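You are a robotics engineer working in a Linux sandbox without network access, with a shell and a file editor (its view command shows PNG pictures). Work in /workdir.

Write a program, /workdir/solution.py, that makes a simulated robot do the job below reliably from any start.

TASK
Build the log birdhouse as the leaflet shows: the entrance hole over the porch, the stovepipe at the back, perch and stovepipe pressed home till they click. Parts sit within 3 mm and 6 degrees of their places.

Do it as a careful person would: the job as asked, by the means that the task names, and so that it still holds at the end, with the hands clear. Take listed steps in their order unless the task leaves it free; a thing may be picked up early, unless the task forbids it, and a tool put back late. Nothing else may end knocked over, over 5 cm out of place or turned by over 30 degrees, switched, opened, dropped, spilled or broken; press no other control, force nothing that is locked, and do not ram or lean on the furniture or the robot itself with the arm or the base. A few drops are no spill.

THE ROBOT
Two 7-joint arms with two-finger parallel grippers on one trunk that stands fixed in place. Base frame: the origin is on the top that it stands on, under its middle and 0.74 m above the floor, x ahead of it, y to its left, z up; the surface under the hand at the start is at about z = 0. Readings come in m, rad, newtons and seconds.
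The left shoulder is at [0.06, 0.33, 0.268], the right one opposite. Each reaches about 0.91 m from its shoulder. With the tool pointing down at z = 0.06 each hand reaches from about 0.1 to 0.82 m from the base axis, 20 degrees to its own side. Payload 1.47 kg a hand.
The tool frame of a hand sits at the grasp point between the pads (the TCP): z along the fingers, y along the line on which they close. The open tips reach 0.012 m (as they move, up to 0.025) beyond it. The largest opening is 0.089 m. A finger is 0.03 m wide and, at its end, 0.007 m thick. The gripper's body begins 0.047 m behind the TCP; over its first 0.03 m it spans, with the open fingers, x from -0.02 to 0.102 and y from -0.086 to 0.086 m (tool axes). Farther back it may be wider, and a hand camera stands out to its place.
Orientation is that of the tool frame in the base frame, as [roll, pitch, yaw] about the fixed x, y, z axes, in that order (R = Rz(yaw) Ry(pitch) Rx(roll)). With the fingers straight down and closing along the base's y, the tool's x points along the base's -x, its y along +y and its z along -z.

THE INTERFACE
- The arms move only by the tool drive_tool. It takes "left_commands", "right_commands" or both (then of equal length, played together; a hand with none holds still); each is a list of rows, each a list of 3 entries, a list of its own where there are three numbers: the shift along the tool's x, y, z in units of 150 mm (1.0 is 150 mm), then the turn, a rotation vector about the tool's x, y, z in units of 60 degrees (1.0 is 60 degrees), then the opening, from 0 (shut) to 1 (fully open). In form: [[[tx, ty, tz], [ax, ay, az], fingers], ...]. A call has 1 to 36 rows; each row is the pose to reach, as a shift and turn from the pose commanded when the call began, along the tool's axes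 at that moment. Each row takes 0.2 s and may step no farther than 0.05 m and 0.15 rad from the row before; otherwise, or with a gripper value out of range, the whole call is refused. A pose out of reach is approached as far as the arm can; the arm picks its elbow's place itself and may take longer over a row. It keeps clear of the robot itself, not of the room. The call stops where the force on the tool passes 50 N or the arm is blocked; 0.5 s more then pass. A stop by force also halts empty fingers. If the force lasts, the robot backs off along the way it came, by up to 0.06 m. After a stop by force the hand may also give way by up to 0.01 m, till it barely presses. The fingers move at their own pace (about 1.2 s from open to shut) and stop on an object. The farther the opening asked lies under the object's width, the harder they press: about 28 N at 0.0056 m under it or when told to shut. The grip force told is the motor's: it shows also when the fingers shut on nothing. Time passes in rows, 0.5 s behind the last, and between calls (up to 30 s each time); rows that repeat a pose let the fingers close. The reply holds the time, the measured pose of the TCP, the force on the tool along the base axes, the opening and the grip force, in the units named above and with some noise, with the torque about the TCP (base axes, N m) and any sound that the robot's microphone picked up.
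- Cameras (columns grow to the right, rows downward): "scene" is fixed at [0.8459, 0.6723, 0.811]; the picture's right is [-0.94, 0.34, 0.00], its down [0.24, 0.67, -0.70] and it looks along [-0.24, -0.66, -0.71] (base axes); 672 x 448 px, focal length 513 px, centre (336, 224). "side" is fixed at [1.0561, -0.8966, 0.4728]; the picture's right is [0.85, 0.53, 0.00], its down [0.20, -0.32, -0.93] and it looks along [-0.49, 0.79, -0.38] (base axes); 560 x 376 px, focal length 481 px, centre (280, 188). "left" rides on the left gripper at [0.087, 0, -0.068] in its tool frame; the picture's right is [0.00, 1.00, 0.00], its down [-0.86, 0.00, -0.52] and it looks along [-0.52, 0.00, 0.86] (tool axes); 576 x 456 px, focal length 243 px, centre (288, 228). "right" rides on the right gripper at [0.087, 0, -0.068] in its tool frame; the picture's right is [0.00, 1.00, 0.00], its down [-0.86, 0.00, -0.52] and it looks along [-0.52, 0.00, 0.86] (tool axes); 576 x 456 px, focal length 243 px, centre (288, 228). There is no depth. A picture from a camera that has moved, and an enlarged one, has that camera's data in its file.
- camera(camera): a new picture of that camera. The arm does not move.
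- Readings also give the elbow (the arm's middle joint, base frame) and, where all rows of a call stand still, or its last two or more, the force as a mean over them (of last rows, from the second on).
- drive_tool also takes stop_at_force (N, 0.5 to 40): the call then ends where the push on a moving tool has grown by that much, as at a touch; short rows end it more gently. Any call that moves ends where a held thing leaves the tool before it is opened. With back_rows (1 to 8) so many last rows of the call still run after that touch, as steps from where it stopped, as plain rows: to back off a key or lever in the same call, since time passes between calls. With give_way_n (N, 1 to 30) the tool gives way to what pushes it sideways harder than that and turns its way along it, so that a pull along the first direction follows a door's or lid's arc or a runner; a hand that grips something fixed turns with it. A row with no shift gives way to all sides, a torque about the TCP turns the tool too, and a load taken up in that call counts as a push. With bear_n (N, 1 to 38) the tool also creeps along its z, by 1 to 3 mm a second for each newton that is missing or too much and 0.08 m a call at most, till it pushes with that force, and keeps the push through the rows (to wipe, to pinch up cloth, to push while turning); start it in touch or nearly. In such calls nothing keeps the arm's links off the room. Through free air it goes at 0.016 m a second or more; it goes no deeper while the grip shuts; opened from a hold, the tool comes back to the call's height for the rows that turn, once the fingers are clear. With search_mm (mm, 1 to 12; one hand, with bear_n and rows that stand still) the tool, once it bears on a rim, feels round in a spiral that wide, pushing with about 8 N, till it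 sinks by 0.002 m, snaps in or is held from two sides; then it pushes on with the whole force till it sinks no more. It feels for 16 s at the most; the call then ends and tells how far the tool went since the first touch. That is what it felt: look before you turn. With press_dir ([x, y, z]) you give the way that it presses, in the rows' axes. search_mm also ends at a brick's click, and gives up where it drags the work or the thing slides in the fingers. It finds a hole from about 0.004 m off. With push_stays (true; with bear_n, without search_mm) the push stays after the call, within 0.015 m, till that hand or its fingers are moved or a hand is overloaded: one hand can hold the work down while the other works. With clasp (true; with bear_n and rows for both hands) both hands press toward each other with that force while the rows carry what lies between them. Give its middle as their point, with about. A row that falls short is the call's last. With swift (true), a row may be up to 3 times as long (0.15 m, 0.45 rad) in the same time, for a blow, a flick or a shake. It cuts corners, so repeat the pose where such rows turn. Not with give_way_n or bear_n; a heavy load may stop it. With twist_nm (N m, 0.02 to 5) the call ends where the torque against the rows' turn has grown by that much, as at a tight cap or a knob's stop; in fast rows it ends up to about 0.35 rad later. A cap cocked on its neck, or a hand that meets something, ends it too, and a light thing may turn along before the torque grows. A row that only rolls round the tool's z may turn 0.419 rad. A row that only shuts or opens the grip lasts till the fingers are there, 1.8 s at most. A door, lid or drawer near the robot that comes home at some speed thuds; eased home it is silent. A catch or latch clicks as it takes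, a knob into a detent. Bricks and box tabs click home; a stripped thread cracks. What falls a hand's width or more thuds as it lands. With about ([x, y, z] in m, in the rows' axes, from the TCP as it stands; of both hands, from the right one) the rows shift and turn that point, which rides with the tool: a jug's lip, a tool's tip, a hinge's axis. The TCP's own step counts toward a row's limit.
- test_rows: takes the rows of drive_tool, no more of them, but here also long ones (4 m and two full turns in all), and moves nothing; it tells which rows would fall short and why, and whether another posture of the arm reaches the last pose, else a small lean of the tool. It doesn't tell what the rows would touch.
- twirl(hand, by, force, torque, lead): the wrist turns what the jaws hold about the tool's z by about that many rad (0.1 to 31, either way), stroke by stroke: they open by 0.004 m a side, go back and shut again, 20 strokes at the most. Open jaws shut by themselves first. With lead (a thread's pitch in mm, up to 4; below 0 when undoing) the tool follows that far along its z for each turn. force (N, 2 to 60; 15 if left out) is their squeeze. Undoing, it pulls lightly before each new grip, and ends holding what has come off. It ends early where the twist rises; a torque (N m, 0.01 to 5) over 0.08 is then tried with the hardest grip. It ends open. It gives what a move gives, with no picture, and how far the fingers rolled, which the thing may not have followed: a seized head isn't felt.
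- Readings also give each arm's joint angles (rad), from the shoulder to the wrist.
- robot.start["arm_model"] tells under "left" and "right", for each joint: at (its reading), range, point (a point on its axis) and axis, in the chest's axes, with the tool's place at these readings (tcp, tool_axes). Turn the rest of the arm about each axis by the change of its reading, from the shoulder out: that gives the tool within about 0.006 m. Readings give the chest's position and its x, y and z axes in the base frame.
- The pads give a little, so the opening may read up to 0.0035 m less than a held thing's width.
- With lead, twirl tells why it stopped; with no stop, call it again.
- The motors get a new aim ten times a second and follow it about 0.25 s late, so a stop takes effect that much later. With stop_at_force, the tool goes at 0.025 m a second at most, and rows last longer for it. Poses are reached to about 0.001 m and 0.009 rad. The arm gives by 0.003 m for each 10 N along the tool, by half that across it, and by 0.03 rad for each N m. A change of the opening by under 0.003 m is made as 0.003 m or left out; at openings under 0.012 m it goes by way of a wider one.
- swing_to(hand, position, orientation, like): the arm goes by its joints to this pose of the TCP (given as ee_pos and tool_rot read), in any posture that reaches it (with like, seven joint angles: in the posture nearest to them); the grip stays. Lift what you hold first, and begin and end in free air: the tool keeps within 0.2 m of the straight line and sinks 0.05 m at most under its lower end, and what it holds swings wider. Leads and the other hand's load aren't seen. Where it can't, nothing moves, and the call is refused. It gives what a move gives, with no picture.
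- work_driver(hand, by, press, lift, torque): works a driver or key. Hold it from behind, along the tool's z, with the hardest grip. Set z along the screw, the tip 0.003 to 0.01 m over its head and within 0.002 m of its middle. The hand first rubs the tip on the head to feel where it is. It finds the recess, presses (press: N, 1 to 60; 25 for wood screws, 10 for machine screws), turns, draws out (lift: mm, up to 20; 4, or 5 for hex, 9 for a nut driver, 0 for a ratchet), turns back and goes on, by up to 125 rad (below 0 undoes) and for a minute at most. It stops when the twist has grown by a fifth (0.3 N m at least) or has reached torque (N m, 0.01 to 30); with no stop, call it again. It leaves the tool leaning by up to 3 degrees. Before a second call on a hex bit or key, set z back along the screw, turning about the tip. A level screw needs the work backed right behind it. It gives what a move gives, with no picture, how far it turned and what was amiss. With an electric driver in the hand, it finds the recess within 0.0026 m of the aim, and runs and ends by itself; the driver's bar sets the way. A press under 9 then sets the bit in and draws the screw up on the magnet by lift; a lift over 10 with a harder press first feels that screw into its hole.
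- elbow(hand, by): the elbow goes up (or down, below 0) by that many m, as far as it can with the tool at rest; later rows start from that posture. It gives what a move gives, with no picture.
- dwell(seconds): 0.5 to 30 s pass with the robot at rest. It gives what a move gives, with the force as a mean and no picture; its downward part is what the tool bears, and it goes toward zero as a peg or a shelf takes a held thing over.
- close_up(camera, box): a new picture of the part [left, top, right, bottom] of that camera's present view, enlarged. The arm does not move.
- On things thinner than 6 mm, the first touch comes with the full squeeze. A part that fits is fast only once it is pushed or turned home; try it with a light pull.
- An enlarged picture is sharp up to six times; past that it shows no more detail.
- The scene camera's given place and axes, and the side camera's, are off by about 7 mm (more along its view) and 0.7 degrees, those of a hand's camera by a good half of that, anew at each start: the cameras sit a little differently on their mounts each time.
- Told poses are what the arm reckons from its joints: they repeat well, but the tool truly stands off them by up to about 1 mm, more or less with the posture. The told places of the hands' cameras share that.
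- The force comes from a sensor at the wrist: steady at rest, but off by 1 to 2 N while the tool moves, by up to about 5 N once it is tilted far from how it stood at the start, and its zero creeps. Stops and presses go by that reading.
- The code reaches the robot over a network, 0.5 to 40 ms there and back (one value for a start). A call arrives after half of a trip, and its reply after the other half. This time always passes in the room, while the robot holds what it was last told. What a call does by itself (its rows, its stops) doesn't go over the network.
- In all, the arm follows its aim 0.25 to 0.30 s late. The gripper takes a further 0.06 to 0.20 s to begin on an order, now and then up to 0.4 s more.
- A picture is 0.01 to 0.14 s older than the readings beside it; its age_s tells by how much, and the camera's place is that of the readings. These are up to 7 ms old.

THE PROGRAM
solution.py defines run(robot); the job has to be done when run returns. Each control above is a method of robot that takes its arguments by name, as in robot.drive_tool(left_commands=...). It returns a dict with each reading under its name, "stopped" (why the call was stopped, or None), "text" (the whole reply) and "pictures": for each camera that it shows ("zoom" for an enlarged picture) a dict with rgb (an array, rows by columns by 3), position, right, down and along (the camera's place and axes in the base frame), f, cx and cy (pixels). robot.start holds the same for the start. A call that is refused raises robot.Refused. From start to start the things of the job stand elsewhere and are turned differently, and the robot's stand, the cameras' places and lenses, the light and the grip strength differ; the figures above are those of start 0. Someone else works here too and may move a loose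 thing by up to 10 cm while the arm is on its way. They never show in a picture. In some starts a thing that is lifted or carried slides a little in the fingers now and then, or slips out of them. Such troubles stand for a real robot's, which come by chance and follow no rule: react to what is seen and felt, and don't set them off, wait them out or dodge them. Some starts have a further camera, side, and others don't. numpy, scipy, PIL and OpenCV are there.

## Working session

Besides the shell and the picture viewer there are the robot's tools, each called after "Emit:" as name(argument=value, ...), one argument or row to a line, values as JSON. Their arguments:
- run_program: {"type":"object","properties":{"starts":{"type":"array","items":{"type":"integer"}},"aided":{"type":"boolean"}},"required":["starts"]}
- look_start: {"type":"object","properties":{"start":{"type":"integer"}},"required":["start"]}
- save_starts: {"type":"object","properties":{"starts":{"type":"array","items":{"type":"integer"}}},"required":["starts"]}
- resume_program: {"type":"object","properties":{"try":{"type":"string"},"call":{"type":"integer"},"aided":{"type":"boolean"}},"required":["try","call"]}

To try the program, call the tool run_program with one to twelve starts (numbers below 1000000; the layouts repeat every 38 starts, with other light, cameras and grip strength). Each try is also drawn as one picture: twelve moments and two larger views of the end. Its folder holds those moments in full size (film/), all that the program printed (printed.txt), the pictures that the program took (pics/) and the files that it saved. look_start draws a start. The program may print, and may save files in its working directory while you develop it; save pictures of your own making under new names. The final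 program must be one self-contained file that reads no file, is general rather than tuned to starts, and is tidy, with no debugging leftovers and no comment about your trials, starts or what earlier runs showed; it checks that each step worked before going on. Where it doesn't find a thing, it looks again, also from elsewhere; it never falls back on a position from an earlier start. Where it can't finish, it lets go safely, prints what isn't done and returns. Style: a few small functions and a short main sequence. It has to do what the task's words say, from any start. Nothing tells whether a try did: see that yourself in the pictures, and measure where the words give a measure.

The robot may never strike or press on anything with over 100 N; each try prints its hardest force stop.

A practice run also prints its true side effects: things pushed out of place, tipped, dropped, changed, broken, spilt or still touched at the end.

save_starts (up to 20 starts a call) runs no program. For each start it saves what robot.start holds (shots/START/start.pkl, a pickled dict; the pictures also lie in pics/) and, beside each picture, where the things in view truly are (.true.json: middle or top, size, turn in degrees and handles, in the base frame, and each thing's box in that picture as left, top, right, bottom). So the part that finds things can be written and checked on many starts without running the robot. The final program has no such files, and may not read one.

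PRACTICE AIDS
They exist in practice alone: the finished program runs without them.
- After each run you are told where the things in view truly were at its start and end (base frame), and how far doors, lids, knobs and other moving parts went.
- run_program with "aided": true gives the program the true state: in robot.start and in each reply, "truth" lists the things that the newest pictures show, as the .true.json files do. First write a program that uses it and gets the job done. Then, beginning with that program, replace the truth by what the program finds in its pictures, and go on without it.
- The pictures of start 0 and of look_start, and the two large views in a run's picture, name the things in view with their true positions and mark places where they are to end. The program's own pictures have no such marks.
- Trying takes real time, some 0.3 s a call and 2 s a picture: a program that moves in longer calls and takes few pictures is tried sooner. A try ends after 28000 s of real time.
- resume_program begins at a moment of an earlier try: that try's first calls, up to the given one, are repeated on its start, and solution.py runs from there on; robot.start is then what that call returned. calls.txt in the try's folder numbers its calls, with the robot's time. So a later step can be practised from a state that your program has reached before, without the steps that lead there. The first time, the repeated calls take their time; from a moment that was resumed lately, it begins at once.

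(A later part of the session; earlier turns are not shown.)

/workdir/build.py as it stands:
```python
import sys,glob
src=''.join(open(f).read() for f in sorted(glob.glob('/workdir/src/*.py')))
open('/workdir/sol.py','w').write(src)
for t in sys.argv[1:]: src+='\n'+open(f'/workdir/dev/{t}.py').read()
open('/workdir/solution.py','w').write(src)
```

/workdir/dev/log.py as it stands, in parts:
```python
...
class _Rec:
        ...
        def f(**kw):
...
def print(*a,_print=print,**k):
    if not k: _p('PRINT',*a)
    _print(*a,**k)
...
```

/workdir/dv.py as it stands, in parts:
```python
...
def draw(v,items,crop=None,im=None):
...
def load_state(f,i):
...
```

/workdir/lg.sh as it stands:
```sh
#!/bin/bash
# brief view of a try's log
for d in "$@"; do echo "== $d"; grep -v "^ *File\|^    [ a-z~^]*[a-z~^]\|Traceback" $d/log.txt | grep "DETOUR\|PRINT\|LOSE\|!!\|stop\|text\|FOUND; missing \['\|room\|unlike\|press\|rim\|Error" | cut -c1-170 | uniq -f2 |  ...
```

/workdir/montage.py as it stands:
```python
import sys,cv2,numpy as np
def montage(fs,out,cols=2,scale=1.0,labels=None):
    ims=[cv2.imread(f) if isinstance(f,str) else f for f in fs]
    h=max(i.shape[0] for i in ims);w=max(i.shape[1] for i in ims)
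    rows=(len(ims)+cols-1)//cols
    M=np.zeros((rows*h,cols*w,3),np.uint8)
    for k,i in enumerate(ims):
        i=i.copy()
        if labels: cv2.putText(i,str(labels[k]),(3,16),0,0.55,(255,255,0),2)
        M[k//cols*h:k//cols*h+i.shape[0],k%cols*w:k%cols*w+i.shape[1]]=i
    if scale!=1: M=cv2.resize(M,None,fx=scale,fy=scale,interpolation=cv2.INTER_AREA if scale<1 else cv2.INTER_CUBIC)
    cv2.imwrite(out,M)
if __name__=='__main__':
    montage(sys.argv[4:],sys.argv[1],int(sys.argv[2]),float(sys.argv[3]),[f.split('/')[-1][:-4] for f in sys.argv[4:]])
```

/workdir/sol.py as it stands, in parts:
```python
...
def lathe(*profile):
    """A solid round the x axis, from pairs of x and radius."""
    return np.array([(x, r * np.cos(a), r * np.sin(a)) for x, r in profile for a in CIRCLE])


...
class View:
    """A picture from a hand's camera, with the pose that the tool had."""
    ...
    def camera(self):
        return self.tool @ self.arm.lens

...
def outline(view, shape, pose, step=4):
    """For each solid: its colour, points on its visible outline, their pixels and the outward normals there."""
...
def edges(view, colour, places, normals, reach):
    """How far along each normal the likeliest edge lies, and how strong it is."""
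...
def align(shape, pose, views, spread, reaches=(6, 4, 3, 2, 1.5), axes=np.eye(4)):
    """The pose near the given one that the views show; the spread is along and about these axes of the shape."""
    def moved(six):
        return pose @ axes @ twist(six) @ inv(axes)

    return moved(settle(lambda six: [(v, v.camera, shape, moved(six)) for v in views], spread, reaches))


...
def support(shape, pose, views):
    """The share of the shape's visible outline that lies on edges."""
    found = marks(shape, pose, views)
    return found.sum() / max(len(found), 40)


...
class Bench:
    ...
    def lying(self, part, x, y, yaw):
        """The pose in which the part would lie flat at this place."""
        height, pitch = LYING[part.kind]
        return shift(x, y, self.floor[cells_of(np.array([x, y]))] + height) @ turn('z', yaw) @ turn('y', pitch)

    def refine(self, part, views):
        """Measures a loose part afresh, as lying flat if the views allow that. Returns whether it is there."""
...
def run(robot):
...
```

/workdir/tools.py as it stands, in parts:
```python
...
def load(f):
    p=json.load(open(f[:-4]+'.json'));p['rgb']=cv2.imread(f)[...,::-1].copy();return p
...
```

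Emit:
resume_program(
  try="031_start15",
  call=96,
)

```text
start 15: the program ran to its end; ended at 223 s after 60 calls; force stops 0; side effects: none; picture: runs/033_start15/film.png
truly, at the start (base frame, m): split sill log middle [0.686, 0.0, 0.014], turned 90.0 degrees; split sill log middle [0.634, 0.0, 0.014], turned 90.0 degrees; notched log middle [0.67, -0.2, 0.02], turned 90.0 degrees; notched log middle [0.67, -0.37, 0.02], turned 90.0 degrees; notched log middle [0.616, -0.2, 0.02], turned 90.0 degrees; notched log middle [0.617, -0.397, 0.02], turned 80.0 degrees; notched log middle [0.562, -0.2, 0.02], turned 90.0 degrees; notched log middle [0.562, -0.37, 0.02], turned 90.0 degrees; notched log middle [0.508, -0.2, 0.02], turned 90.0 degrees; notched log middle [0.508, -0.37, 0.02], turned 90.0 degrees; notched log middle [0.454, -0.2, 0.02], turned 90.0 degrees; notched log middle [0.454, -0.37, 0.02], turned 90.0 degrees; notched log middle [0.349, -0.111, 0.011], turned -90.0 degrees; notched log middle [0.4, -0.37, 0.02], turned 90.0 degrees; entrance gable middle [0.465, 0.135, 0.049], turned 180.0 degrees; plain gable middle [0.465, 0.195, 0.049], turned 180.0 degrees
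truly, at the end (base frame, m): split sill log middle [0.686, 0.0, 0.014], turned 90.0 degrees; split sill log middle [0.634, 0.0, 0.014], turned 90.0 degrees; notched log middle [0.67, -0.2, 0.02], turned 90.0 degrees; notched log middle [0.67, -0.37, 0.02], turned 90.0 degrees; notched log middle [0.616, -0.2, 0.02], turned 90.0 degrees; notched log middle [0.617, -0.397, 0.02], turned 81.0 degrees; notched log middle [0.562, -0.2, 0.02], turned 90.0 degrees; notched log middle [0.562, -0.37, 0.02], turned 90.0 degrees; notched log middle [0.508, -0.2, 0.02], turned 90.0 degrees; notched log middle [0.508, -0.37, 0.02], turned 90.0 degrees; notched log middle [0.454, -0.2, 0.02], turned 90.0 degrees; notched log middle [0.454, -0.37, 0.02], turned 90.0 degrees; notched log middle [0.349, -0.111, 0.011], turned -90.0 degrees; notched log middle [0.4, -0.37, 0.02], turned 90.0 degrees; entrance gable middle [0.401, -0.19, 0.049], turned -90.0 degrees; plain gable middle [0.465, 0.195, 0.049], turned -180.0 degrees
plain gable [array([-0. ,  0.9,  0.4])]
plain gable the roof is not where it was
plain gable [array([-0. ,  0.9,  0.4])]
plain gable [array([0., 0., 1.]), array([0., 0., 1.])]
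END real 97 leant 0
```

```bash
cd /workdir && cat runs/033_start15/log.txt | cut -c1-200
```

```text
   0    0s LOSE gable [616.8 329.5  19.7]
   6  129s FOUND; missing [] [('ga', 616, 330, 20, 64)]
   6  129s PRINT plain gable [array([-0. ,  0.9,  0.4])]
   6  129s STEP x
   6  129s DETOUR roof left w16 cost 5.0 at [498.2 355.5   8. ] to [450.  350.    9.7] tilt 0/0 G [ 0.   0.  99.9] open 26 real 16
   9  146s  refine roof False sup 0.12 [-1.8 -1.3  1.7  0.1 -0.1 -1.2] z 9.7 roll 0
   9  146s LOSE roof [496.  355.6   9.7]
   9  146s  fetched the roof is not where it was gap 25.2 q3 -0.46
   9  146s PRINT plain gable the roof is not where it was
  16  154s FOUND; missing [] [('ro', 469, 357, 7, 0)]
  16  154s PRINT plain gable [array([-0. ,  0.9,  0.4])]
  16  154s STEP x
  16  154s DETOUR-PASS gable left w79 cost 8.7 at [616.3 329.5  19.8] to [630.   0. 220.] tilt 30/42 G [-7.6 15.1 29.1] open 89.2 real 36
  19  168s  refine gable True sup 0.81 [-1.4 -0.1  0.2  3.8 -0.2 -0.1] z 19.8 roll 67
  21  170s  refine gable True sup 0.71 [ 0.  -0.   0.  -0.9 -0.   0. ] z 19.8 roll 67
  22  172s  feel (6,) short 0.0 [-0.2 -0.2  0.3] F [-0.2  1.1 -0.5]
  23  173s  feel (4, 1) short 0.0 [ 0.4 -0.9 -0.2] F [ 0.1  1.1 -0.8]
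  26  177s  inhand None gap 79.2 sup 0.75 slip [ 0.1 -0.2  0.8 -0.1 -0.2  0.4] vs goal [-180.4  129.6 -309.6  -13.5  -55.8  -67.2]
  26  177s  fetched None gap 79.2 q3 -0.33
  31  182s  inhand None gap 79.2 sup 0.69 slip [-0.   0.   0.  -0.2 -0.1  0.3] vs goal [-0.7  1.  -0.6 -0.2 -0.1  0.4]
  38  194s  feel (5,) short 0.0 [-0.3  0.5 -0.2] F [-0.2  0.   0.3]
  47  205s  inhand None gap 10.5 sup 0.86 slip [ 1.1 -0.4 -2.1 -0.2 -0.7  0.2] vs goal False
  50  210s  inhand None gap 9.9 sup 0.91 slip [ 0.1 -0.2  0.1 -0.2  0.   0.1] vs goal [ -1.7  -1.1 120.8  -0.3  -0.1   0.1]
  52  212s  inhand None gap 9.9 sup 0.91 slip [ 0.1 -0.1  0.1 -0.1  0.   0.2] vs goal [ 0.3  0.3 19.5 -0.   0.   0.5]
  54  214s  feel (8,) short 0.0 [ 0.3 -0.2  0.2] F [ 0.3 -0.4  0.3]
  55  217s  feel (4, 1) short 1.3 [ 0.3 -0.1  1.3] F [-0.5 -0.2  1.4]
  57  219s PRINT plain gable [array([0., 0., 1.]), array([0., 0., 1.])]
  57  219s STEP x
  57  219s STEP y
  60  223s PRINT END real 97 leant 0
```

View /workdir/runs/033_start15/film.png

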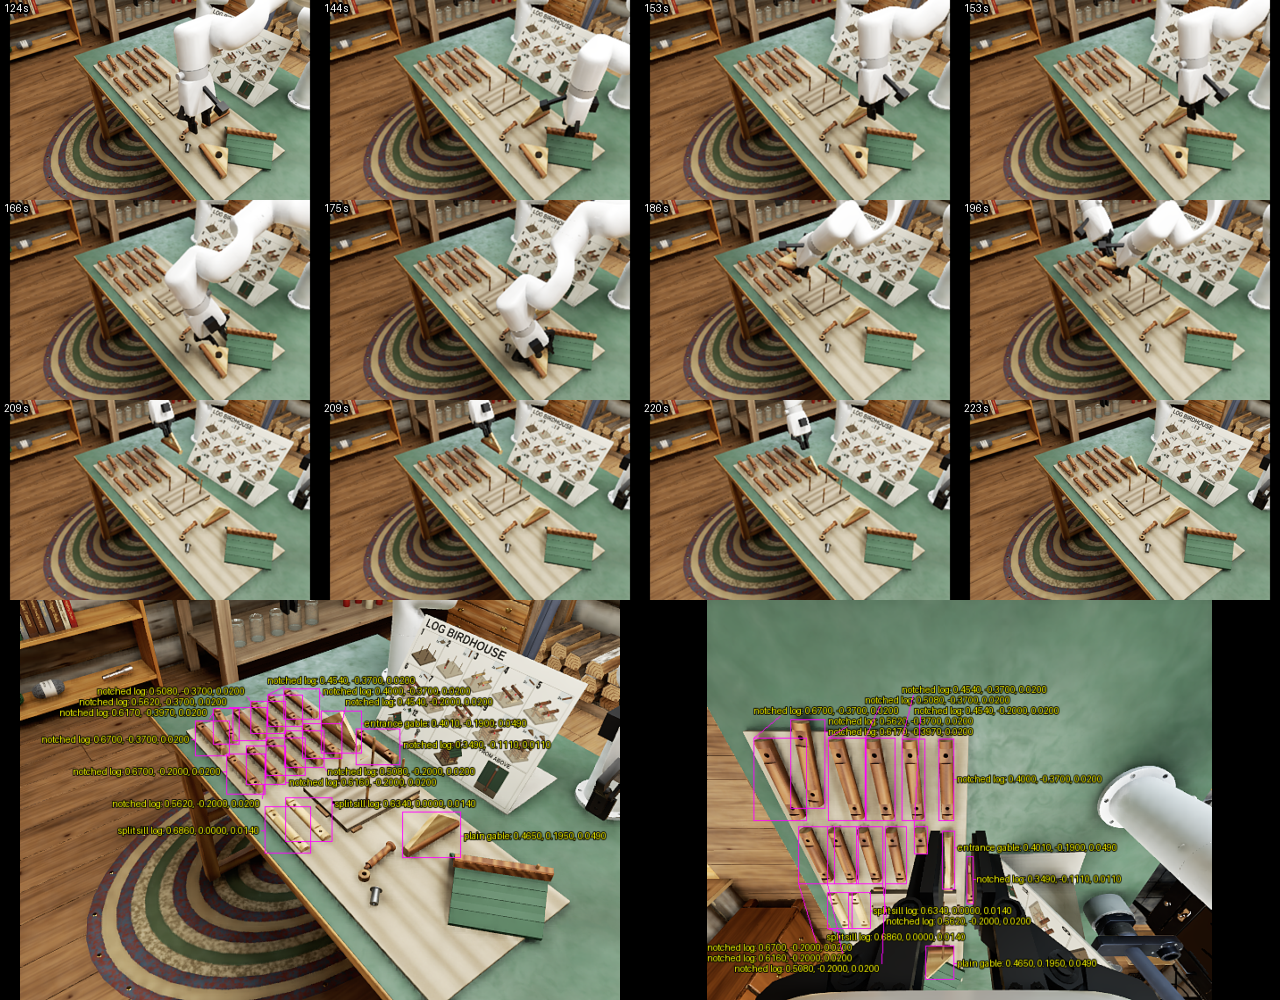

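```bash
cd /workdir && python3 build.py log && rm -rf /tmp/src_034 && cp -r src /tmp/src_034
```

```text
(no output)
```

Emit:
run_program(
  starts=[0,9,16,18],
)

```text
start 0: the program ran to its end; ended at 951 s after 654 calls; force stops 0; side effects: none; picture: runs/034_start0/film.png
truly, at the start (base frame, m): split sill log middle [0.715, 0.001, 0.011], turned -82.0 degrees; split sill log middle [0.634, -0.05, 0.014], turned 90.0 degrees; notched log middle [0.701, -0.251, 0.02], turned 99.0 degrees; notched log middle [0.67, -0.42, 0.02], turned 90.0 degrees; notched log middle [0.616, -0.25, 0.02], turned 90.0 degrees; notched log middle [0.616, -0.42, 0.02], turned 90.0 degrees; notched log middle [0.562, -0.25, 0.02], turned 90.0 degrees; notched log middle [0.562, -0.42, 0.02], turned 90.0 degrees; notched log middle [0.508, -0.25, 0.02], turned 90.0 degrees; notched log middle [0.508, -0.42, 0.02], turned 90.0 degrees; notched log middle [0.454, -0.25, 0.02], turned 90.0 degrees; notched log middle [0.454, -0.42, 0.02], turned 90.0 degrees; notched log middle [0.368, -0.246, 0.02], turned 72.0 degrees; notched log middle [0.404, -0.446, 0.02], turned -97.0 degrees; entrance gable middle [0.409, 0.078, 0.049], turned -159.0 degrees; plain gable middle [0.566, 0.088, 0.049], turned 173.0 degrees
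truly, at the end (base frame, m): split sill log middle [0.466, -0.099, 0.026], turned -180.0 degrees; split sill log middle [0.467, -0.002, 0.026], turned 180.0 degrees; notched log middle [0.419, -0.05, 0.054], turned -90.0 degrees; notched log middle [0.466, -0.099, 0.086], turned 180.0 degrees; notched log middle [0.514, -0.051, 0.054], turned -90.0 degrees; notched log middle [0.466, -0.002, 0.086], turned 180.0 degrees; notched log middle [0.466, -0.099, 0.043], turned 0.0 degrees; notched log middle [0.515, -0.05, 0.075], turned -90.0 degrees; notched log middle [0.514, -0.05, 0.032], turned -90.0 degrees; notched log middle [0.466, -0.098, 0.065], turned 180.0 degrees; notched log middle [0.466, -0.002, 0.043], turned 0.0 degrees; notched log middle [0.466, -0.002, 0.065], turned -180.0 degrees; notched log middle [0.418, -0.05, 0.032], turned 90.0 degrees; notched log middle [0.418, -0.05, 0.075], turned 90.0 degrees; entrance gable middle [0.514, -0.05, 0.126], turned 90.0 degrees; plain gable middle [0.418, -0.05, 0.126], turned 90.0 degrees
sill: the sill is not where it was
stovepipe: the stovepipe is not where it was
END real 1752 leant 4

start 9: the program ran to its end; ended at 928 s after 646 calls; force stops 0; side effects: none; picture: runs/034_start9/film.png
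truly, at the start (base frame, m): split sill log middle [0.716, 0.053, 0.012], turned 77.0 degrees; split sill log middle [0.634, -0.05, 0.014], turned 90.0 degrees; notched log middle [0.67, -0.25, 0.02], turned 90.0 degrees; notched log middle [0.67, -0.42, 0.02], turned 90.0 degrees; notched log middle [0.616, -0.25, 0.02], turned 90.0 degrees; notched log middle [0.616, -0.42, 0.02], turned 90.0 degrees; notched log middle [0.562, -0.25, 0.02], turned 90.0 degrees; notched log middle [0.562, -0.42, 0.02], turned 90.0 degrees; notched log middle [0.508, -0.25, 0.02], turned 90.0 degrees; notched log middle [0.508, -0.42, 0.02], turned 90.0 degrees; notched log middle [0.454, -0.25, 0.02], turned 90.0 degrees; notched log middle [0.454, -0.42, 0.02], turned 90.0 degrees; notched log middle [0.4, -0.25, 0.02], turned 90.0 degrees; notched log middle [0.4, -0.42, 0.02], turned 90.0 degrees; entrance gable middle [0.594, 0.113, 0.049], turned 95.0 degrees; plain gable middle [0.418, 0.176, 0.049], turned -178.0 degrees
truly, at the end (base frame, m): split sill log middle [0.465, -0.098, 0.026], turned 0.0 degrees; split sill log middle [0.465, -0.002, 0.026], turned -180.0 degrees; notched log middle [0.417, -0.05, 0.054], turned -90.0 degrees; notched log middle [0.465, -0.098, 0.086], turned 180.0 degrees; notched log middle [0.513, -0.05, 0.054], turned -90.0 degrees; notched log middle [0.466, -0.002, 0.086], turned -180.0 degrees; notched log middle [0.465, -0.099, 0.043], turned 0.0 degrees; notched log middle [0.514, -0.05, 0.075], turned -90.0 degrees; notched log middle [0.513, -0.05, 0.032], turned -90.0 degrees; notched log middle [0.465, -0.097, 0.065], turned 180.0 degrees; notched log middle [0.465, -0.002, 0.043], turned 0.0 degrees; notched log middle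 [0.465, -0.002, 0.065], turned 180.0 degrees; notched log middle [0.417, -0.05, 0.032], turned 90.0 degrees; notched log middle [0.417, -0.05, 0.075], turned -90.0 degrees; entrance gable middle [0.513, -0.05, 0.126], turned 90.0 degrees; plain gable middle [0.417, -0.05, 0.126], turned 90.0 degrees
sill: the sill is not where it was
stovepipe: the stovepipe is not where it was
stovepipe: the stovepipe is not where it was
stovepipe: the stovepipe is not where it was
stovepipe: the stovepipe is not where it was
stovepipe: the stovepipe is not where it was
Stopped: the stovepipe could not be put in. Not put in: stovepipe.
END real 1378 leant 0

start 16: the program ran to its end; ended at 869 s after 613 calls; force stops 0; side effects: none; picture: runs/034_start16/film.png
truly, at the start (base frame, m): split sill log middle [0.686, 0.05, 0.014], turned 90.0 degrees; split sill log middle [0.634, 0.05, 0.014], turned 90.0 degrees; notched log middle [0.738, -0.139, 0.011], turned 93.0 degrees; notched log middle [0.69, -0.348, 0.02], turned 67.0 degrees; notched log middle [0.633, -0.13, 0.02], turned -73.0 degrees; notched log middle [0.616, -0.32, 0.02], turned 90.0 degrees; notched log middle [0.562, -0.15, 0.02], turned 90.0 degrees; notched log middle [0.557, -0.36, 0.02], turned -80.0 degrees; notched log middle [0.508, -0.15, 0.02], turned 90.0 degrees; notched log middle [0.508, -0.32, 0.02], turned 90.0 degrees; notched log middle [0.454, -0.15, 0.02], turned 90.0 degrees; notched log middle [0.454, -0.32, 0.02], turned 90.0 degrees; notched log middle [0.337, -0.196, 0.011], turned -91.0 degrees; notched log middle [0.365, -0.361, 0.02], turned -63.0 degrees; entrance gable middle [0.418, 0.211, 0.049], turned 24.0 degrees; plain gable middle [0.57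, 0.252, 0.049], turned 26.0 degrees
truly, at the end (base frame, m): split sill log middle [0.465, 0.098, 0.026], turned 180.0 degrees; split sill log middle [0.464, 0.002, 0.026], turned 179.0 degrees; notched log middle [0.464, 0.002, 0.086], turned 180.0 degrees; notched log middle [0.465, 0.098, 0.086], turned 180.0 degrees; notched log middle [0.464, 0.003, 0.043], turned 0.0 degrees; notched log middle [0.465, 0.002, 0.065], turned 180.0 degrees; notched log middle [0.465, 0.098, 0.043], turned 0.0 degrees; notched log middle [0.514, 0.05, 0.075], turned 90.0 degrees; notched log middle [0.513, 0.05, 0.032], turned -90.0 degrees; notched log middle [0.465, 0.098, 0.065], turned 179.0 degrees; notched log middle [0.417, 0.051, 0.032], turned 90.0 degrees; notched log middle [0.417, 0.05, 0.054], turned -90.0 degrees; notched log middle [0.513, 0.05, 0.054], turned -90.0 degrees; notched log middle [0.417, 0.05, 0.075], turned 90.0 degrees; entrance gable middle [0.513, 0.049, 0.126], turned -90.0 degrees; plain gable middle [0.416, 0.051, 0.126], turned -90.0 degrees
perch: the perch is not in the fingers
sill: the sill is not where it was
END real 1285 leant 0

start 18: the program ran to its end; ended at 679 s after 453 calls; force stops 0; side effects: none; picture: runs/034_start18/film.png
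truly, at the start (base frame, m): split sill log middle [0.692, -0.116, 0.014], turned 74.0 degrees; split sill log middle [0.634, -0.05, 0.014], turned 90.0 degrees; notched log middle [0.729, -0.314, 0.011], turned -87.0 degrees; notched log middle [0.689, -0.511, 0.018], turned 63.0 degrees; notched log middle [0.616, -0.25, 0.02], turned 90.0 degrees; notched log middle [0.616, -0.42, 0.02], turned 90.0 degrees; notched log middle [0.554, -0.225, 0.02], turned 82.0 degrees; notched log middle [0.562, -0.42, 0.02], turned 90.0 degrees; notched log middle [0.508, -0.25, 0.02], turned 90.0 degrees; notched log middle [0.522, -0.457, 0.02], turned -93.0 degrees; notched log middle [0.454, -0.25, 0.02], turned 90.0 degrees; notched log middle [0.454, -0.42, 0.02], turned 90.0 degrees; notched log middle [0.4, -0.25, 0.02], turned 90.0 degrees; notched log middle [0.4, -0.42, 0.02], turned 90.0 degrees; entrance gable middle [0.465, 0.085, 0.049], turned -180.0 degrees; plain gable middle [0.461, 0.197, 0.049], turned -135.0 degrees
truly, at the end (base frame, m): split sill log middle [0.465, -0.002, 0.026], turned 180.0 degrees; split sill log middle [0.465, -0.099, 0.026], turned 180.0 degrees; notched log middle [0.729, -0.314, 0.011], turned -87.0 degrees; notched log middle [0.465, -0.002, 0.087], turned 180.0 degrees; notched log middle [0.513, -0.05, 0.054], turned -90.0 degrees; notched log middle [0.513, -0.051, 0.076], turned -90.0 degrees; notched log middle [0.513, -0.051, 0.032], turned -90.0 degrees; notched log middle [0.465, -0.098, 0.065], turned 180.0 degrees; notched log middle [0.465, -0.098, 0.043], turned 0.0 degrees; notched log middle [0.417, -0.05, 0.076], turned 90.0 degrees; notched log middle [0.466, -0.002, 0.043], turned 0.0 degrees; notched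 log middle [0.465, -0.003, 0.065], turned -180.0 degrees; notched log middle [0.417, -0.05, 0.032], turned 90.0 degrees; notched log middle [0.417, -0.051, 0.054], turned -90.0 degrees; entrance gable middle [0.465, 0.085, 0.049], turned 180.0 degrees; plain gable middle [0.461, 0.197, 0.049], turned -135.0 degrees
sill: the right arm was stopped (stopped (right hand): the held thing left the tool; the commanded pose is now the measured one)
log: the fingers cannot get at the log
log: the fingers cannot get at the log
log: the fingers cannot get at the log
log: the fingers cannot get at the log
log: the fingers cannot get at the log
Stopped: the log could not be put in. Not put in: log, entrance gable, plain gable, roof, stovepipe.
END real 1034 leant 0
```

```bash
cd /workdir; N=40 ./lg.sh runs/034_start{0,9,16,18}
```

```text
== runs/034_start0
  80  131s    stop: REFUSED swing_to it found no way there; nothing moved
  97  161s  press (10,) None [566.2 -49.9 116.3] [-1.  -0.1 10.7]
  98  163s    !! heard snap
  98  163s  press (15,) None [565.8 -49.9 115.4] [-1.6 -1.  13.6]
 123  198s DETOUR sill left w22 cost 34.0 at [712.1   1.6   6.9] to [650. -50.  13.] tilt 24/27 G [53.8  5.1 29.1] open 32 real 291
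 134  221s    !! the left upper arm leant on something, up to 12 N [0.387, 0.965, -0.143, 1.194, 0.642, 0.949, -1.484]
 134  221s    room 0.99 [0.387, 0.965, -0.143, 1.194, 0.642, 0.949, -1.484]
 135  223s    !! the left upper arm leant on something, up to 16 N [0.389, 0.977, -0.14, 1.187, 0.642, 0.942, -1.482]
 135  223s    room 0.97 [0.389, 0.977, -0.14, 1.187, 0.642, 0.942, -1.482]
 136  224s    !! the left upper arm leant on something, up to 16 N [0.391, 0.97, -0.14, 1.197, 0.646, 0.934, -1.478]
 136  224s    room 0.98 [0.391, 0.97, -0.14, 1.197, 0.646, 0.934, -1.478]
 137  226s    !! the left upper arm leant on something, up to 19 N [0.414, 0.951, -0.182, 1.204, 0.674, 0.96, -1.484]
 137  226s    room 1.01 [0.414, 0.951, -0.182, 1.204, 0.674, 0.96, -1.484]
 157  254s PRINT sill: the sill is not where it was
 493  697s  rim 0.29 [408.5  77.7]
 499  703s  rim 0.05 [565.5  87.7]
 521  731s  press (1.2,) None [513.6 -51.4 159.8] [-0.7 -0.1  4.2]
 522  734s  press (1.8,) None [513.8 -51.7 159.7] [-1.7  0.9  7.1]
 523  736s  press (2.4,) None [514.2 -52.7 159.5] [ 0.  -1.5  6.2]
 524  739s  press (1.5,) None [514.2 -52.3 159.5] [-0.2 -0.2  6.5]
 525  742s  press (2.1,) None [514.2 -51.9 159.5] [-0.1 -0.4  6.6]
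 551  774s  press (1.2,) None [417.3 -52.1 159.2] [-0.3 -0.9  4.4]
 552  776s  press (1.8,) None [417.5 -52.6 159.2] [-1.   0.   6.1]
 553  779s  press (2.4,) None [417.3 -52.6 159.2] [-0.9  0.1  6.1]
 554  782s  press (1.5,) None [417.4 -52.6 159.2] [-0.9 -0.1  6. ]
 555  784s  press (2.1,) None [417.3 -52.9 158.8] [-1.   0.4  6.1]
 587  824s DETOUR stovepipe left w36 cost 11.9 at [660.6 129.9  17.1] to [560. 200.  17.] tilt 21/21 G [18.1 -3.4 21.7] open 46.2 real 1469
 612  890s LOSE stovepipe [561.6 199.1  17.1]
 612  890s PRINT stovepipe: the stovepipe is not where it was
 647  940s  press (10,) None [410.1 -52.3 247.2] [-1.4  0.8  9.8]
 648  941s  press (15,) None [409.9 -52.4 247.1] [-1.2  0.9 15.2]
 649  943s  press (20,) None [410.4 -52.6 246.7] [-0.4  0.1 19.8]
 650  944s    !! heard snap
 650  944s  press (26,) None [409.7 -52.4 245.7] [-1.   1.6 25.7]
 654  951s PRINT END real 1752 leant 4
== runs/034_start9
  99  162s  press (10,) None [567.6 -50.4 114.9] [-1.5  0.5 10.5]
 100  163s    !! heard snap
 100  163s  press (15,) None [566.8 -50.4 113.7] [-3.2  1.6 14.3]
 129  207s DETOUR sill right w22 cost 10.6 at [715.5  53.5   6.1] to [470. 100.   9.] tilt 38/40 G [-40.   -0.   27.8] open 32 real 304
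 158  253s PRINT sill: the sill is not where it was
 305  457s  press (1.2,) None [514.5 -33.6  72.6] [-0.6 -0.2  4.8]
 453  647s  press (1.2,) None [466.6  -1.5 107.1] [-0.8 -1.3  3.9]
 491  696s  rim 0.04 [418.6 176.8]
 498  705s  rim 0.46 [594.4 113.7]
 576  800s DETOUR stovepipe left w16 cost 8.9 at [625.  354.9  13.9] to [560. 320.  17.] tilt 17/18 G [10.9  0.  23.1] open 26 real 1270
 599  863s LOSE stovepipe [561.9 322.8  17.3]
 599  863s PRINT stovepipe: the stovepipe is not where it was
 609  877s LOSE stovepipe [561.7 322.6  17.2]
 609  877s PRINT stovepipe: the stovepipe is not where it was
 619  892s LOSE stovepipe [561.7 322.4  17.2]
 619  892s PRINT stovepipe: the stovepipe is not where it was
 631  908s LOSE stovepipe [562.  322.8  17. ]
 631  908s PRINT stovepipe: the stovepipe is not where it was
 643  923s LOSE stovepipe [562.1 323.2  17.1]
 643  923s PRINT stovepipe: the stovepipe is not where it was
 643  923s PRINT Stopped: the stovepipe could not be put in. Not put in: stovepipe.
 646  928s PRINT END real 1378 leant 0
== runs/034_start16
  79  129s PRINT perch: the perch is not in the fingers
  79  129s LOSE perch [598.8 352.9  28.9]
 115  180s  press (10,) None [567.6  47.9 117.5] [-1.5  0.6 10.7]
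 116  182s    !! heard snap
 116  182s  press (15,) None [567.1  48.5 116.3] [-1.5  1.1 13.3]
 117  183s DETOUR-PASS sill right w22 cost 3.3 at [681.1  49.1  19.1] to [630.   0. 220.] tilt 17/90 G [-35.   -0.  -20.9] open 27 real 279
 124  205s PRINT sill: the sill is not where it was
 334  500s  press (1.2,) None [418.   51.2  73.7] [-1.6  1.9  4.3]
 408  601s  press (1.2,) None [514.7  50.3  94.4] [-0.5 -0.7  4.7]
 495  715s  rim 0.37 [418.7 209.6]
 501  722s  rim 0.04 [570.9 251. ]
 546  779s  press (1.2,) None [418.8  46.2 159.4] [-1.1  0.8  2.8]
 606  859s  press (10,) None [411.7  48.4 247.9] [-1.   1.   9.1]
 607  861s  press (15,) None [412.   47.6 247.8] [-0.8  1.4 14.4]
 608  862s  press (20,) None [413.3  47.6 247.1] [-0.6  1.2 19. ]
 609  864s    !! heard snap
 609  864s  press (26,) None [411.3  48.6 246.6] [-2.5  2.1 26.4]
 613  870s PRINT END real 1285 leant 0
== runs/034_start18
  98  158s  press (10,) None [567.7 -50.4 115.4] [-1.7  0.7 10.5]
  99  159s    !! heard snap
  99  159s  press (15,) None [566.8 -49.9 114.3] [-2.7  1.4 14.2]
 116  187s    !! heard thud
 116  187s    unlike [0.468, 0.728, -0.166, 1.26, 0.133, 1.155, -0.869] [0.69, 0.28, 0.0, 1.96, -0.03, 0.91, 0.71]
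 116  187s    stop: ght hand): the held thing left the tool; the commanded pose is n
 116  187s PRINT sill: the right arm was stopped (stopped (right hand): the held thing left the tool; the commanded pose is now the measured one)
 116  187s LOSE sill [674.4 -95.9 113. ]
 244  370s  press (1.2,) None [467.9  -0.6  67.5] [0.  0.5 5.5]
 245  373s  press (1.8,) None [468.5  -0.3  66.6] [-0.8 -0.3  6.8]
 246  375s  press (2.4,) None [468.4  -0.3  65.2] [-1.4 -1.   8.2]
 297  444s  press (1.2,) None [514.5 -28.5  73.6] [-0.5  0.   5.4]
 450  643s PRINT log: the fingers cannot get at the log
 450  643s PRINT Stopped: the log could not be put in. Not put in: log, entrance gable, plain gable, roof, stovepipe.
 453  679s PRINT END real 1034 leant 0
```

```bash
cd /workdir && sed -n '/^ 576/,$p' runs/034_start9/log.txt | cut -c1-190 | head -36; sed -n '/^ 587/,$p' runs/034_start0/log.txt | cut -c1-190 | head -32; python3 - <<'E'
import cv2,numpy as np
fs=['runs/034_start9/d0599_refine.jpg','runs/034_start9/d0609_refine.jpg','runs/034_start0/d0612_refine.jpg']
import glob;fs+=[f for f in sorted(glob.glob('runs/034_start0/d06*refine.jpg')) if int(f.split('/d')[1][:4])>620][:1]
ims=[cv2.resize(cv2.imread(f)[60:340,148:428],None,fx=2,fy=2,interpolation=cv2.INTER_CUBIC) for f in fs]
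cv2.imwrite('/tmp/m.png',np.vstack([np.hstack(ims[:2]),np.hstack(ims[2:])]))
E
```

```text
 576  800s  seat [-0.4 -0.2 -0.8  0.   0.5 -0.1] sup 0.93
 576  800s STEP stovepipe
 576  800s DETOUR stovepipe left w16 cost 8.9 at [625.  354.9  13.9] to [560. 320.  17.] tilt 17/18 G [10.9  0.  23.1] open 26 real 1270
 580  837s  refine stovepipe True sup 0.88 [-0.5 -0.2  0.1  0.   0.   0.6] z 13.9 roll 0
 581  839s  feel (6,) short 0.0 [-0.7 -0.  -0.3] F [-0.1  0.1 -0.3]
 582  840s  feel (4, 1) short 0.0 [-0.9 -0.3 -1. ] F [-0.1  0.4  0.2]
 585  843s  inhand None gap 14.7 sup 0.65 slip [-0.4  0.1  0.3  0.  -0.1  0. ] vs goal [  63.5  -37.7    0.8  -16.2   -0.6 -119.2]
 585  843s  fetched None gap 14.7 q3 -0.36
 589  848s  inhand None gap 14.7 sup 0.68 slip [-0.2  0.   0.2  0.  -0.   0. ] vs goal [ 5.3  0.4 37.4  0.  -0.3 -0.1]
 591  850s  inhand None gap 14.7 sup 0.68 slip [ 0.1 -0.   0.   0.   0.1  0. ] vs goal [ 2.8 -0.1 20.3 -0.1  0.4  0.3]
 593  852s  feel (8,) short 0.0 [-1.   0.4  0.5] F [-0.2  0.4 -0.2]
 594  855s  feel (4, 1) short 0.0 [ 0.2 -0.1  0.7] F [-0.1  0.5 -0.2]
 596  857s FETCH stovepipe left w16 cost 6.9 at [560. 320.  17.] to [411.2 -49.5 189.5] tilt 29/55 G [18.   4.  22.6] open 26 real 1320
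 599  863s  refine stovepipe False sup 0.47 [ 3.4 -0.2 -0.2 -0.   0.   0.1] z 17.3 roll -0
 599  863s LOSE stovepipe [561.9 322.8  17.3]
 599  863s  fetched the stovepipe is not where it was gap 25.2 q3 -0.71
 599  863s PRINT stovepipe: the stovepipe is not where it was
 606  870s FOUND; missing [] [('st', 561, 320, 17, 0)]
 606  870s FETCH stovepipe left w16 cost 6.9 at [560.7 320.1  17. ] to [411.2 -49.5 189.5] tilt 29/55 G [18.   4.  22.6] open 26 real 1332
 609  877s  refine stovepipe False sup 0.50 [ 2.6  0.4 -0.2  0.1  0.   0.5] z 17.2 roll -0
 609  877s LOSE stovepipe [561.7 322.6  17.2]
 609  877s  fetched the stovepipe is not where it was gap 25.2 q3 -0.72
 609  877s PRINT stovepipe: the stovepipe is not where it was
 616  884s FOUND; missing [] [('st', 561, 320, 17, 0)]
 616  884s FETCH stovepipe left w16 cost 6.9 at [560.7 320.2  17. ] to [411.2 -49.5 189.5] tilt 29/55 G [18.   4.  22.6] open 26 real 1345
 619  892s  refine stovepipe False sup 0.47 [ 2.4  0.3 -0.2 -0.   0.  -0. ] z 17.2 roll 0
 619  892s LOSE stovepipe [561.7 322.4  17.2]
 619  892s  fetched the stovepipe is not where it was gap 25.2 q3 -0.71
 619  892s PRINT stovepipe: the stovepipe is not where it was
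 626  899s FOUND; missing [] [('st', 560, 320, 17, 0)]
 626  899s FETCH stovepipe left w16 cost 6.9 at [560.4 319.9  17. ] to [411.2 -49.5 189.5] tilt 29/55 G [18.   4.  22.6] open 26 real 1358
 629  907s  refine stovepipe True sup 0.60 [ 3.   0.4 -0.2  0.   0.   0.5] z 17.2 roll -0
 631  908s  refine stovepipe False sup 0.47 [ 0.3 -0.3 -0.2  0.  -0.   0.7] z 17.0 roll -0
 631  908s LOSE stovepipe [562.  322.8  17. ]
 631  908s  fetched the stovepipe is not where it was gap 25.2 q3 -0.69
 631  908s PRINT stovepipe: the stovepipe is not where it was
 587  824s  seat [-0.8 -0.3 -0.6  0.1  0.3  0.3] sup 0.95
 587  824s STEP stovepipe
 587  824s DETOUR stovepipe left w36 cost 11.9 at [660.6 129.9  17.1] to [560. 200.  17.] tilt 21/21 G [18.1 -3.4 21.7] open 46.2 real 1469
 590  859s  refine stovepipe True sup 0.67 [-1.   0.5  0.   0.  -0.   0.1] z 17.0 roll 0
 592  861s  refine stovepipe True sup 0.79 [-0.6  1.4  0.  -0.   0.  -0.1] z 17.0 roll 0
 593  863s  feel (6,) short 0.0 [ 0.3 -0.  -0.3] F [-1.1 -0.3 -0.1]
 594  865s  feel (4, 1) short 0.0 [ 0.2 -0.3 -0.1] F [-1.5 -0.1  0.2]
 597  868s  inhand None gap 35.9 sup 0.93 slip [ 0.2 -2.5 -2.  -0.7 -0.  -0. ] vs goal [112.4  52.6  -5.5  20.9  -1.1 160.4]
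 597  868s  fetched None gap 35.9 q3 -0.09
 601  874s  inhand None gap 35.9 sup 1.00 slip [ 0.2 -0.1 -0.  -0.  -0.  -0. ] vs goal [ 6.6  1.  47.8  0.1 -0.   0. ]
 603  875s  inhand None gap 35.9 sup 1.00 slip [ 0.1 -0.2 -0.1 -0.  -0.  -0. ] vs goal [ 2.6 -0.7 19.1  0.1 -0.  -0. ]
 605  878s  feel (8,) short 0.0 [-0.1  0.5 -0.3] F [ 0.7 -0.7  0. ]
 606  880s  feel (4, 1) short 0.0 [-0.2  0.4  0.1] F [ 0.8 -0.4  0.5]
 608  882s FETCH stovepipe left w16 cost 6.9 at [560. 200.  17.] to [409.3 -51.5 189.5] tilt 29/55 G [18.  -4.  22.6] open 26 real 1534
 612  890s  refine stovepipe False sup 0.45 [ 1.6  1.  -0.1  0.1  0.   0.8] z 17.1 roll -0
 612  890s LOSE stovepipe [561.6 199.1  17.1]
 612  890s  fetched the stovepipe is not where it was gap 25.3 q3 -0.01
 612  890s PRINT stovepipe: the stovepipe is not where it was
 619  898s FOUND; missing [] [('st', 561, 202, 17, 0)]
 619  898s FETCH stovepipe left w16 cost 6.9 at [560.8 201.6  17. ] to [409.3 -51.5 189.5] tilt 29/55 G [18.  -4.  22.6] open 26 real 1547
 622  906s  refine stovepipe True sup 0.85 [ 0.6 -0.1 -1.5  0.   0.6 -0.7] z 15.6 roll 0
 624  907s  refine stovepipe True sup 0.90 [-0.4 -0.  -0.1  0.  -0.  -0.2] z 15.4 roll 0
 625  909s  feel (6,) short 0.0 [0.1 0.3 0.7] F [-0.6 -1.6 -1. ]
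 626  911s  feel (4, 1) short 1.2 [ 0.4 -0.3  1.1] F [-1.  -1.6 -0.9]
 629  914s  inhand None gap 16.0 sup 0.65 slip [-1.4  0.6 -2.3 -0.  -3.1 -0.7] vs goal [-164.7  107.4  274.9   31.9   76.5   26.5]
 629  914s  fetched None gap 16.0 q3 -0.00
 634  920s   bed [ 0.1 -0.1] 217 0.80
 634  920s  inhand None gap 16.0 sup 0.69 slip [ 0.   0.  -0.1  0.   0.1  0. ] vs goal [21.5 -0.7  1.5  0.1  0.2  0. ]
 636  921s   bed [ 0.3 -0.2] 231 0.81
 636  921s  inhand None gap 16.0 sup 0.69 slip [-0. -0.  0.  0.  0.  0.] vs goal [14.3 -0.6  0.5  0.1  0.2  0. ]
 639  926s  feel (6, 1) short 0.0 [ 0.5 -1.  -0.1] F [0.4 0.  0.3]
 646  938s  feel (4, 1) short 5.9 [ 0.6 -0.6  5.8] F [-0.1 -0.2  0.6]
```

View /tmp/m.png

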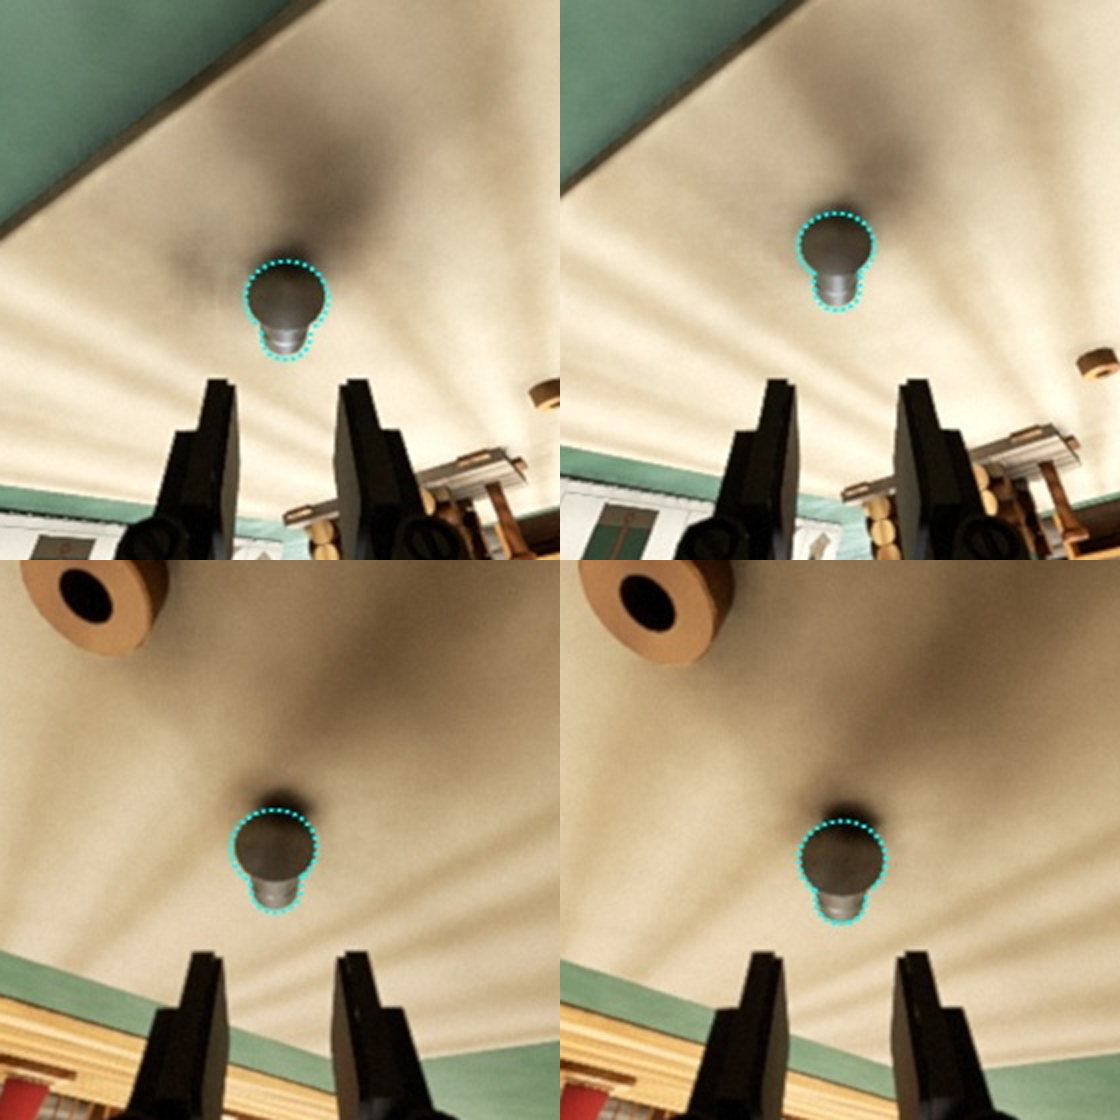

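```bash
cd /workdir && python3 build.py && cat > t_h.py <<'E'
from dv import *
import re
sets=[]
for R,i,ks in(('runs/034_start9',9,(580,585,589,599,609,619,629)),('runs/034_start0',0,(590,592,597,612,622,624,629,636))):
    b=load_state(sorted(glob.glob(R+'/state*'))[-1],i);A={a.name:a for a in b.arms}
    calls=[l.split() for l in open(R+'/calls.txt')]
    fs=sorted(glob.glob(R+'/pics/*.png'));print(len(fs),fs[-3:]);break
E
python3 t_h.py; tail -5 runs/034_start9/calls.txt; cat runs/034_start9/pics/$(ls runs/034_start9/pics | grep json | tail -1)
```

```text
160 ['runs/034_start9/pics/687_left.png', 'runs/034_start9/pics/690_left.png', 'runs/034_start9/pics/693_left.png']
642 923.3 s drive_tool
643 923.3 s camera
644 924.4 s drive_tool
645 926.8 s swing_to
646 927.8 s drive_tool
{"position": [0.6242, 0.4498, 0.0949], "right": [0.8352, -0.5209, 0.176], "down": [-0.4028, -0.3617, 0.8408], "along": [-0.3744, -0.7731, -0.5119], "f": 243.1, "cx": 288.0, "cy": 228.0, "age_s": 0.027}
```

```bash
cd /workdir && cat >> dv.py <<'E'
def pic_view(run,b,call,gap=25):
    """the View taken at this call (numbered as in log.txt of a whole run)"""
    cs=[int(l.split()[0]) for l in open(run+'/calls.txt') if l.split()[-1] in('camera','close_up')]
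    fs=sorted((f for f in glob.glob(run+'/pics/*.json') if not f.split('/')[-1].startswith('000')),key=lambda f:int(f.split('/')[-1].split('_')[0]))
    f=fs[len(fs)-len(cs)+cs.index(call)];d=json.load(open(f));d['rgb']=cv2.imread(f[:-5]+'.png')[...,::-1]
    a=b.arms[f.endswith('right.json')];a.gap=gap;return View(d,a)
def last_state(run): return load_state(sorted(glob.glob(run+'/state*'))[-1],int(run.split('start')[-1]))
E
cat > t_h.py <<'E'
from dv import *
ims=[];items=[]
def shape(p): return [(lathe((0,p[0]),(9,p[0])),'steel'),(lathe((9,p[1]),(27.6,p[1])),'steel'),(lathe((p[3],p[2]),(p[4],p[2]),(p[5],0.4)),'steel')]
for R,ks,pos in(('runs/034_start9',(580,),None),('runs/034_start9',(599,609,619,629),(560.5,320,17)),('runs/034_start0',(590,592),None),('runs/034_start0',(612,622,624),(560.8,201.6,17))):
    b=last_state(R);P=[p for p in b.parts if p.kind=='stovepipe'][0]
    for k in ks:
        v=pic_view(R,b,k,46 if k in(590,592) else 26)
        if pos:
            ax=v.camera[:3,3]-pos;T=b.lying(P,*pos[:2],np.degrees(np.arctan2(ax[1],ax[0])))
        else: T=P.pose
        T=align(P.shape,T,[v],(3,3,.3,.1,.1,3));print(k,T[:3,3],'%.2f'%support(P.shape,T,[v]),[(c,np.round(np.median(edges(v,c,pl,n,2)[0]),2)) for c,_,pl,n in outline(v,P.shape,T)])
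        ims.append(draw(v,[(P.shape,T)],280))
cv2.imwrite('/tmp/m.png',np.vstack([np.hstack(ims[:5]),np.hstack(ims[5:10])]))
E
python3 t_h.py
```

```text
580 [624.46 355.42  13.78] 0.88 [('steel', np.float64(-0.09)), ('steel', np.float64(-0.03)), ('steel', np.float64(-0.29))]
599 [563.47 322.3   17.41] 0.51 [('steel', np.float64(-0.02)), ('steel', np.float64(0.08))]
609 [562.83 322.25  17.39] 0.53 [('steel', np.float64(-0.08)), ('steel', np.float64(0.06))]
619 [563.   321.84  17.35] 0.53 [('steel', np.float64(-0.07)), ('steel', np.float64(0.08))]
629 [562.65 322.16  17.37] 0.52 [('steel', np.float64(-0.19)), ('steel', np.float64(0.09))]Traceback (most recent call last):
  File "/workdir/t_h.py", line 7, in <module>
    v=pic_view(R,b,k,46 if k in(590,592) else 26)
  File "/workdir/dv.py", line 66, in pic_view
    f=fs[len(fs)-len(cs)+cs.index(call)];d=json.load(open(f));d['rgb']=cv2.imread(f[:-5]+'.png')[...,::-1]
                         ~~~~~~~~^^^^^^
ValueError: 590 is not in list
```

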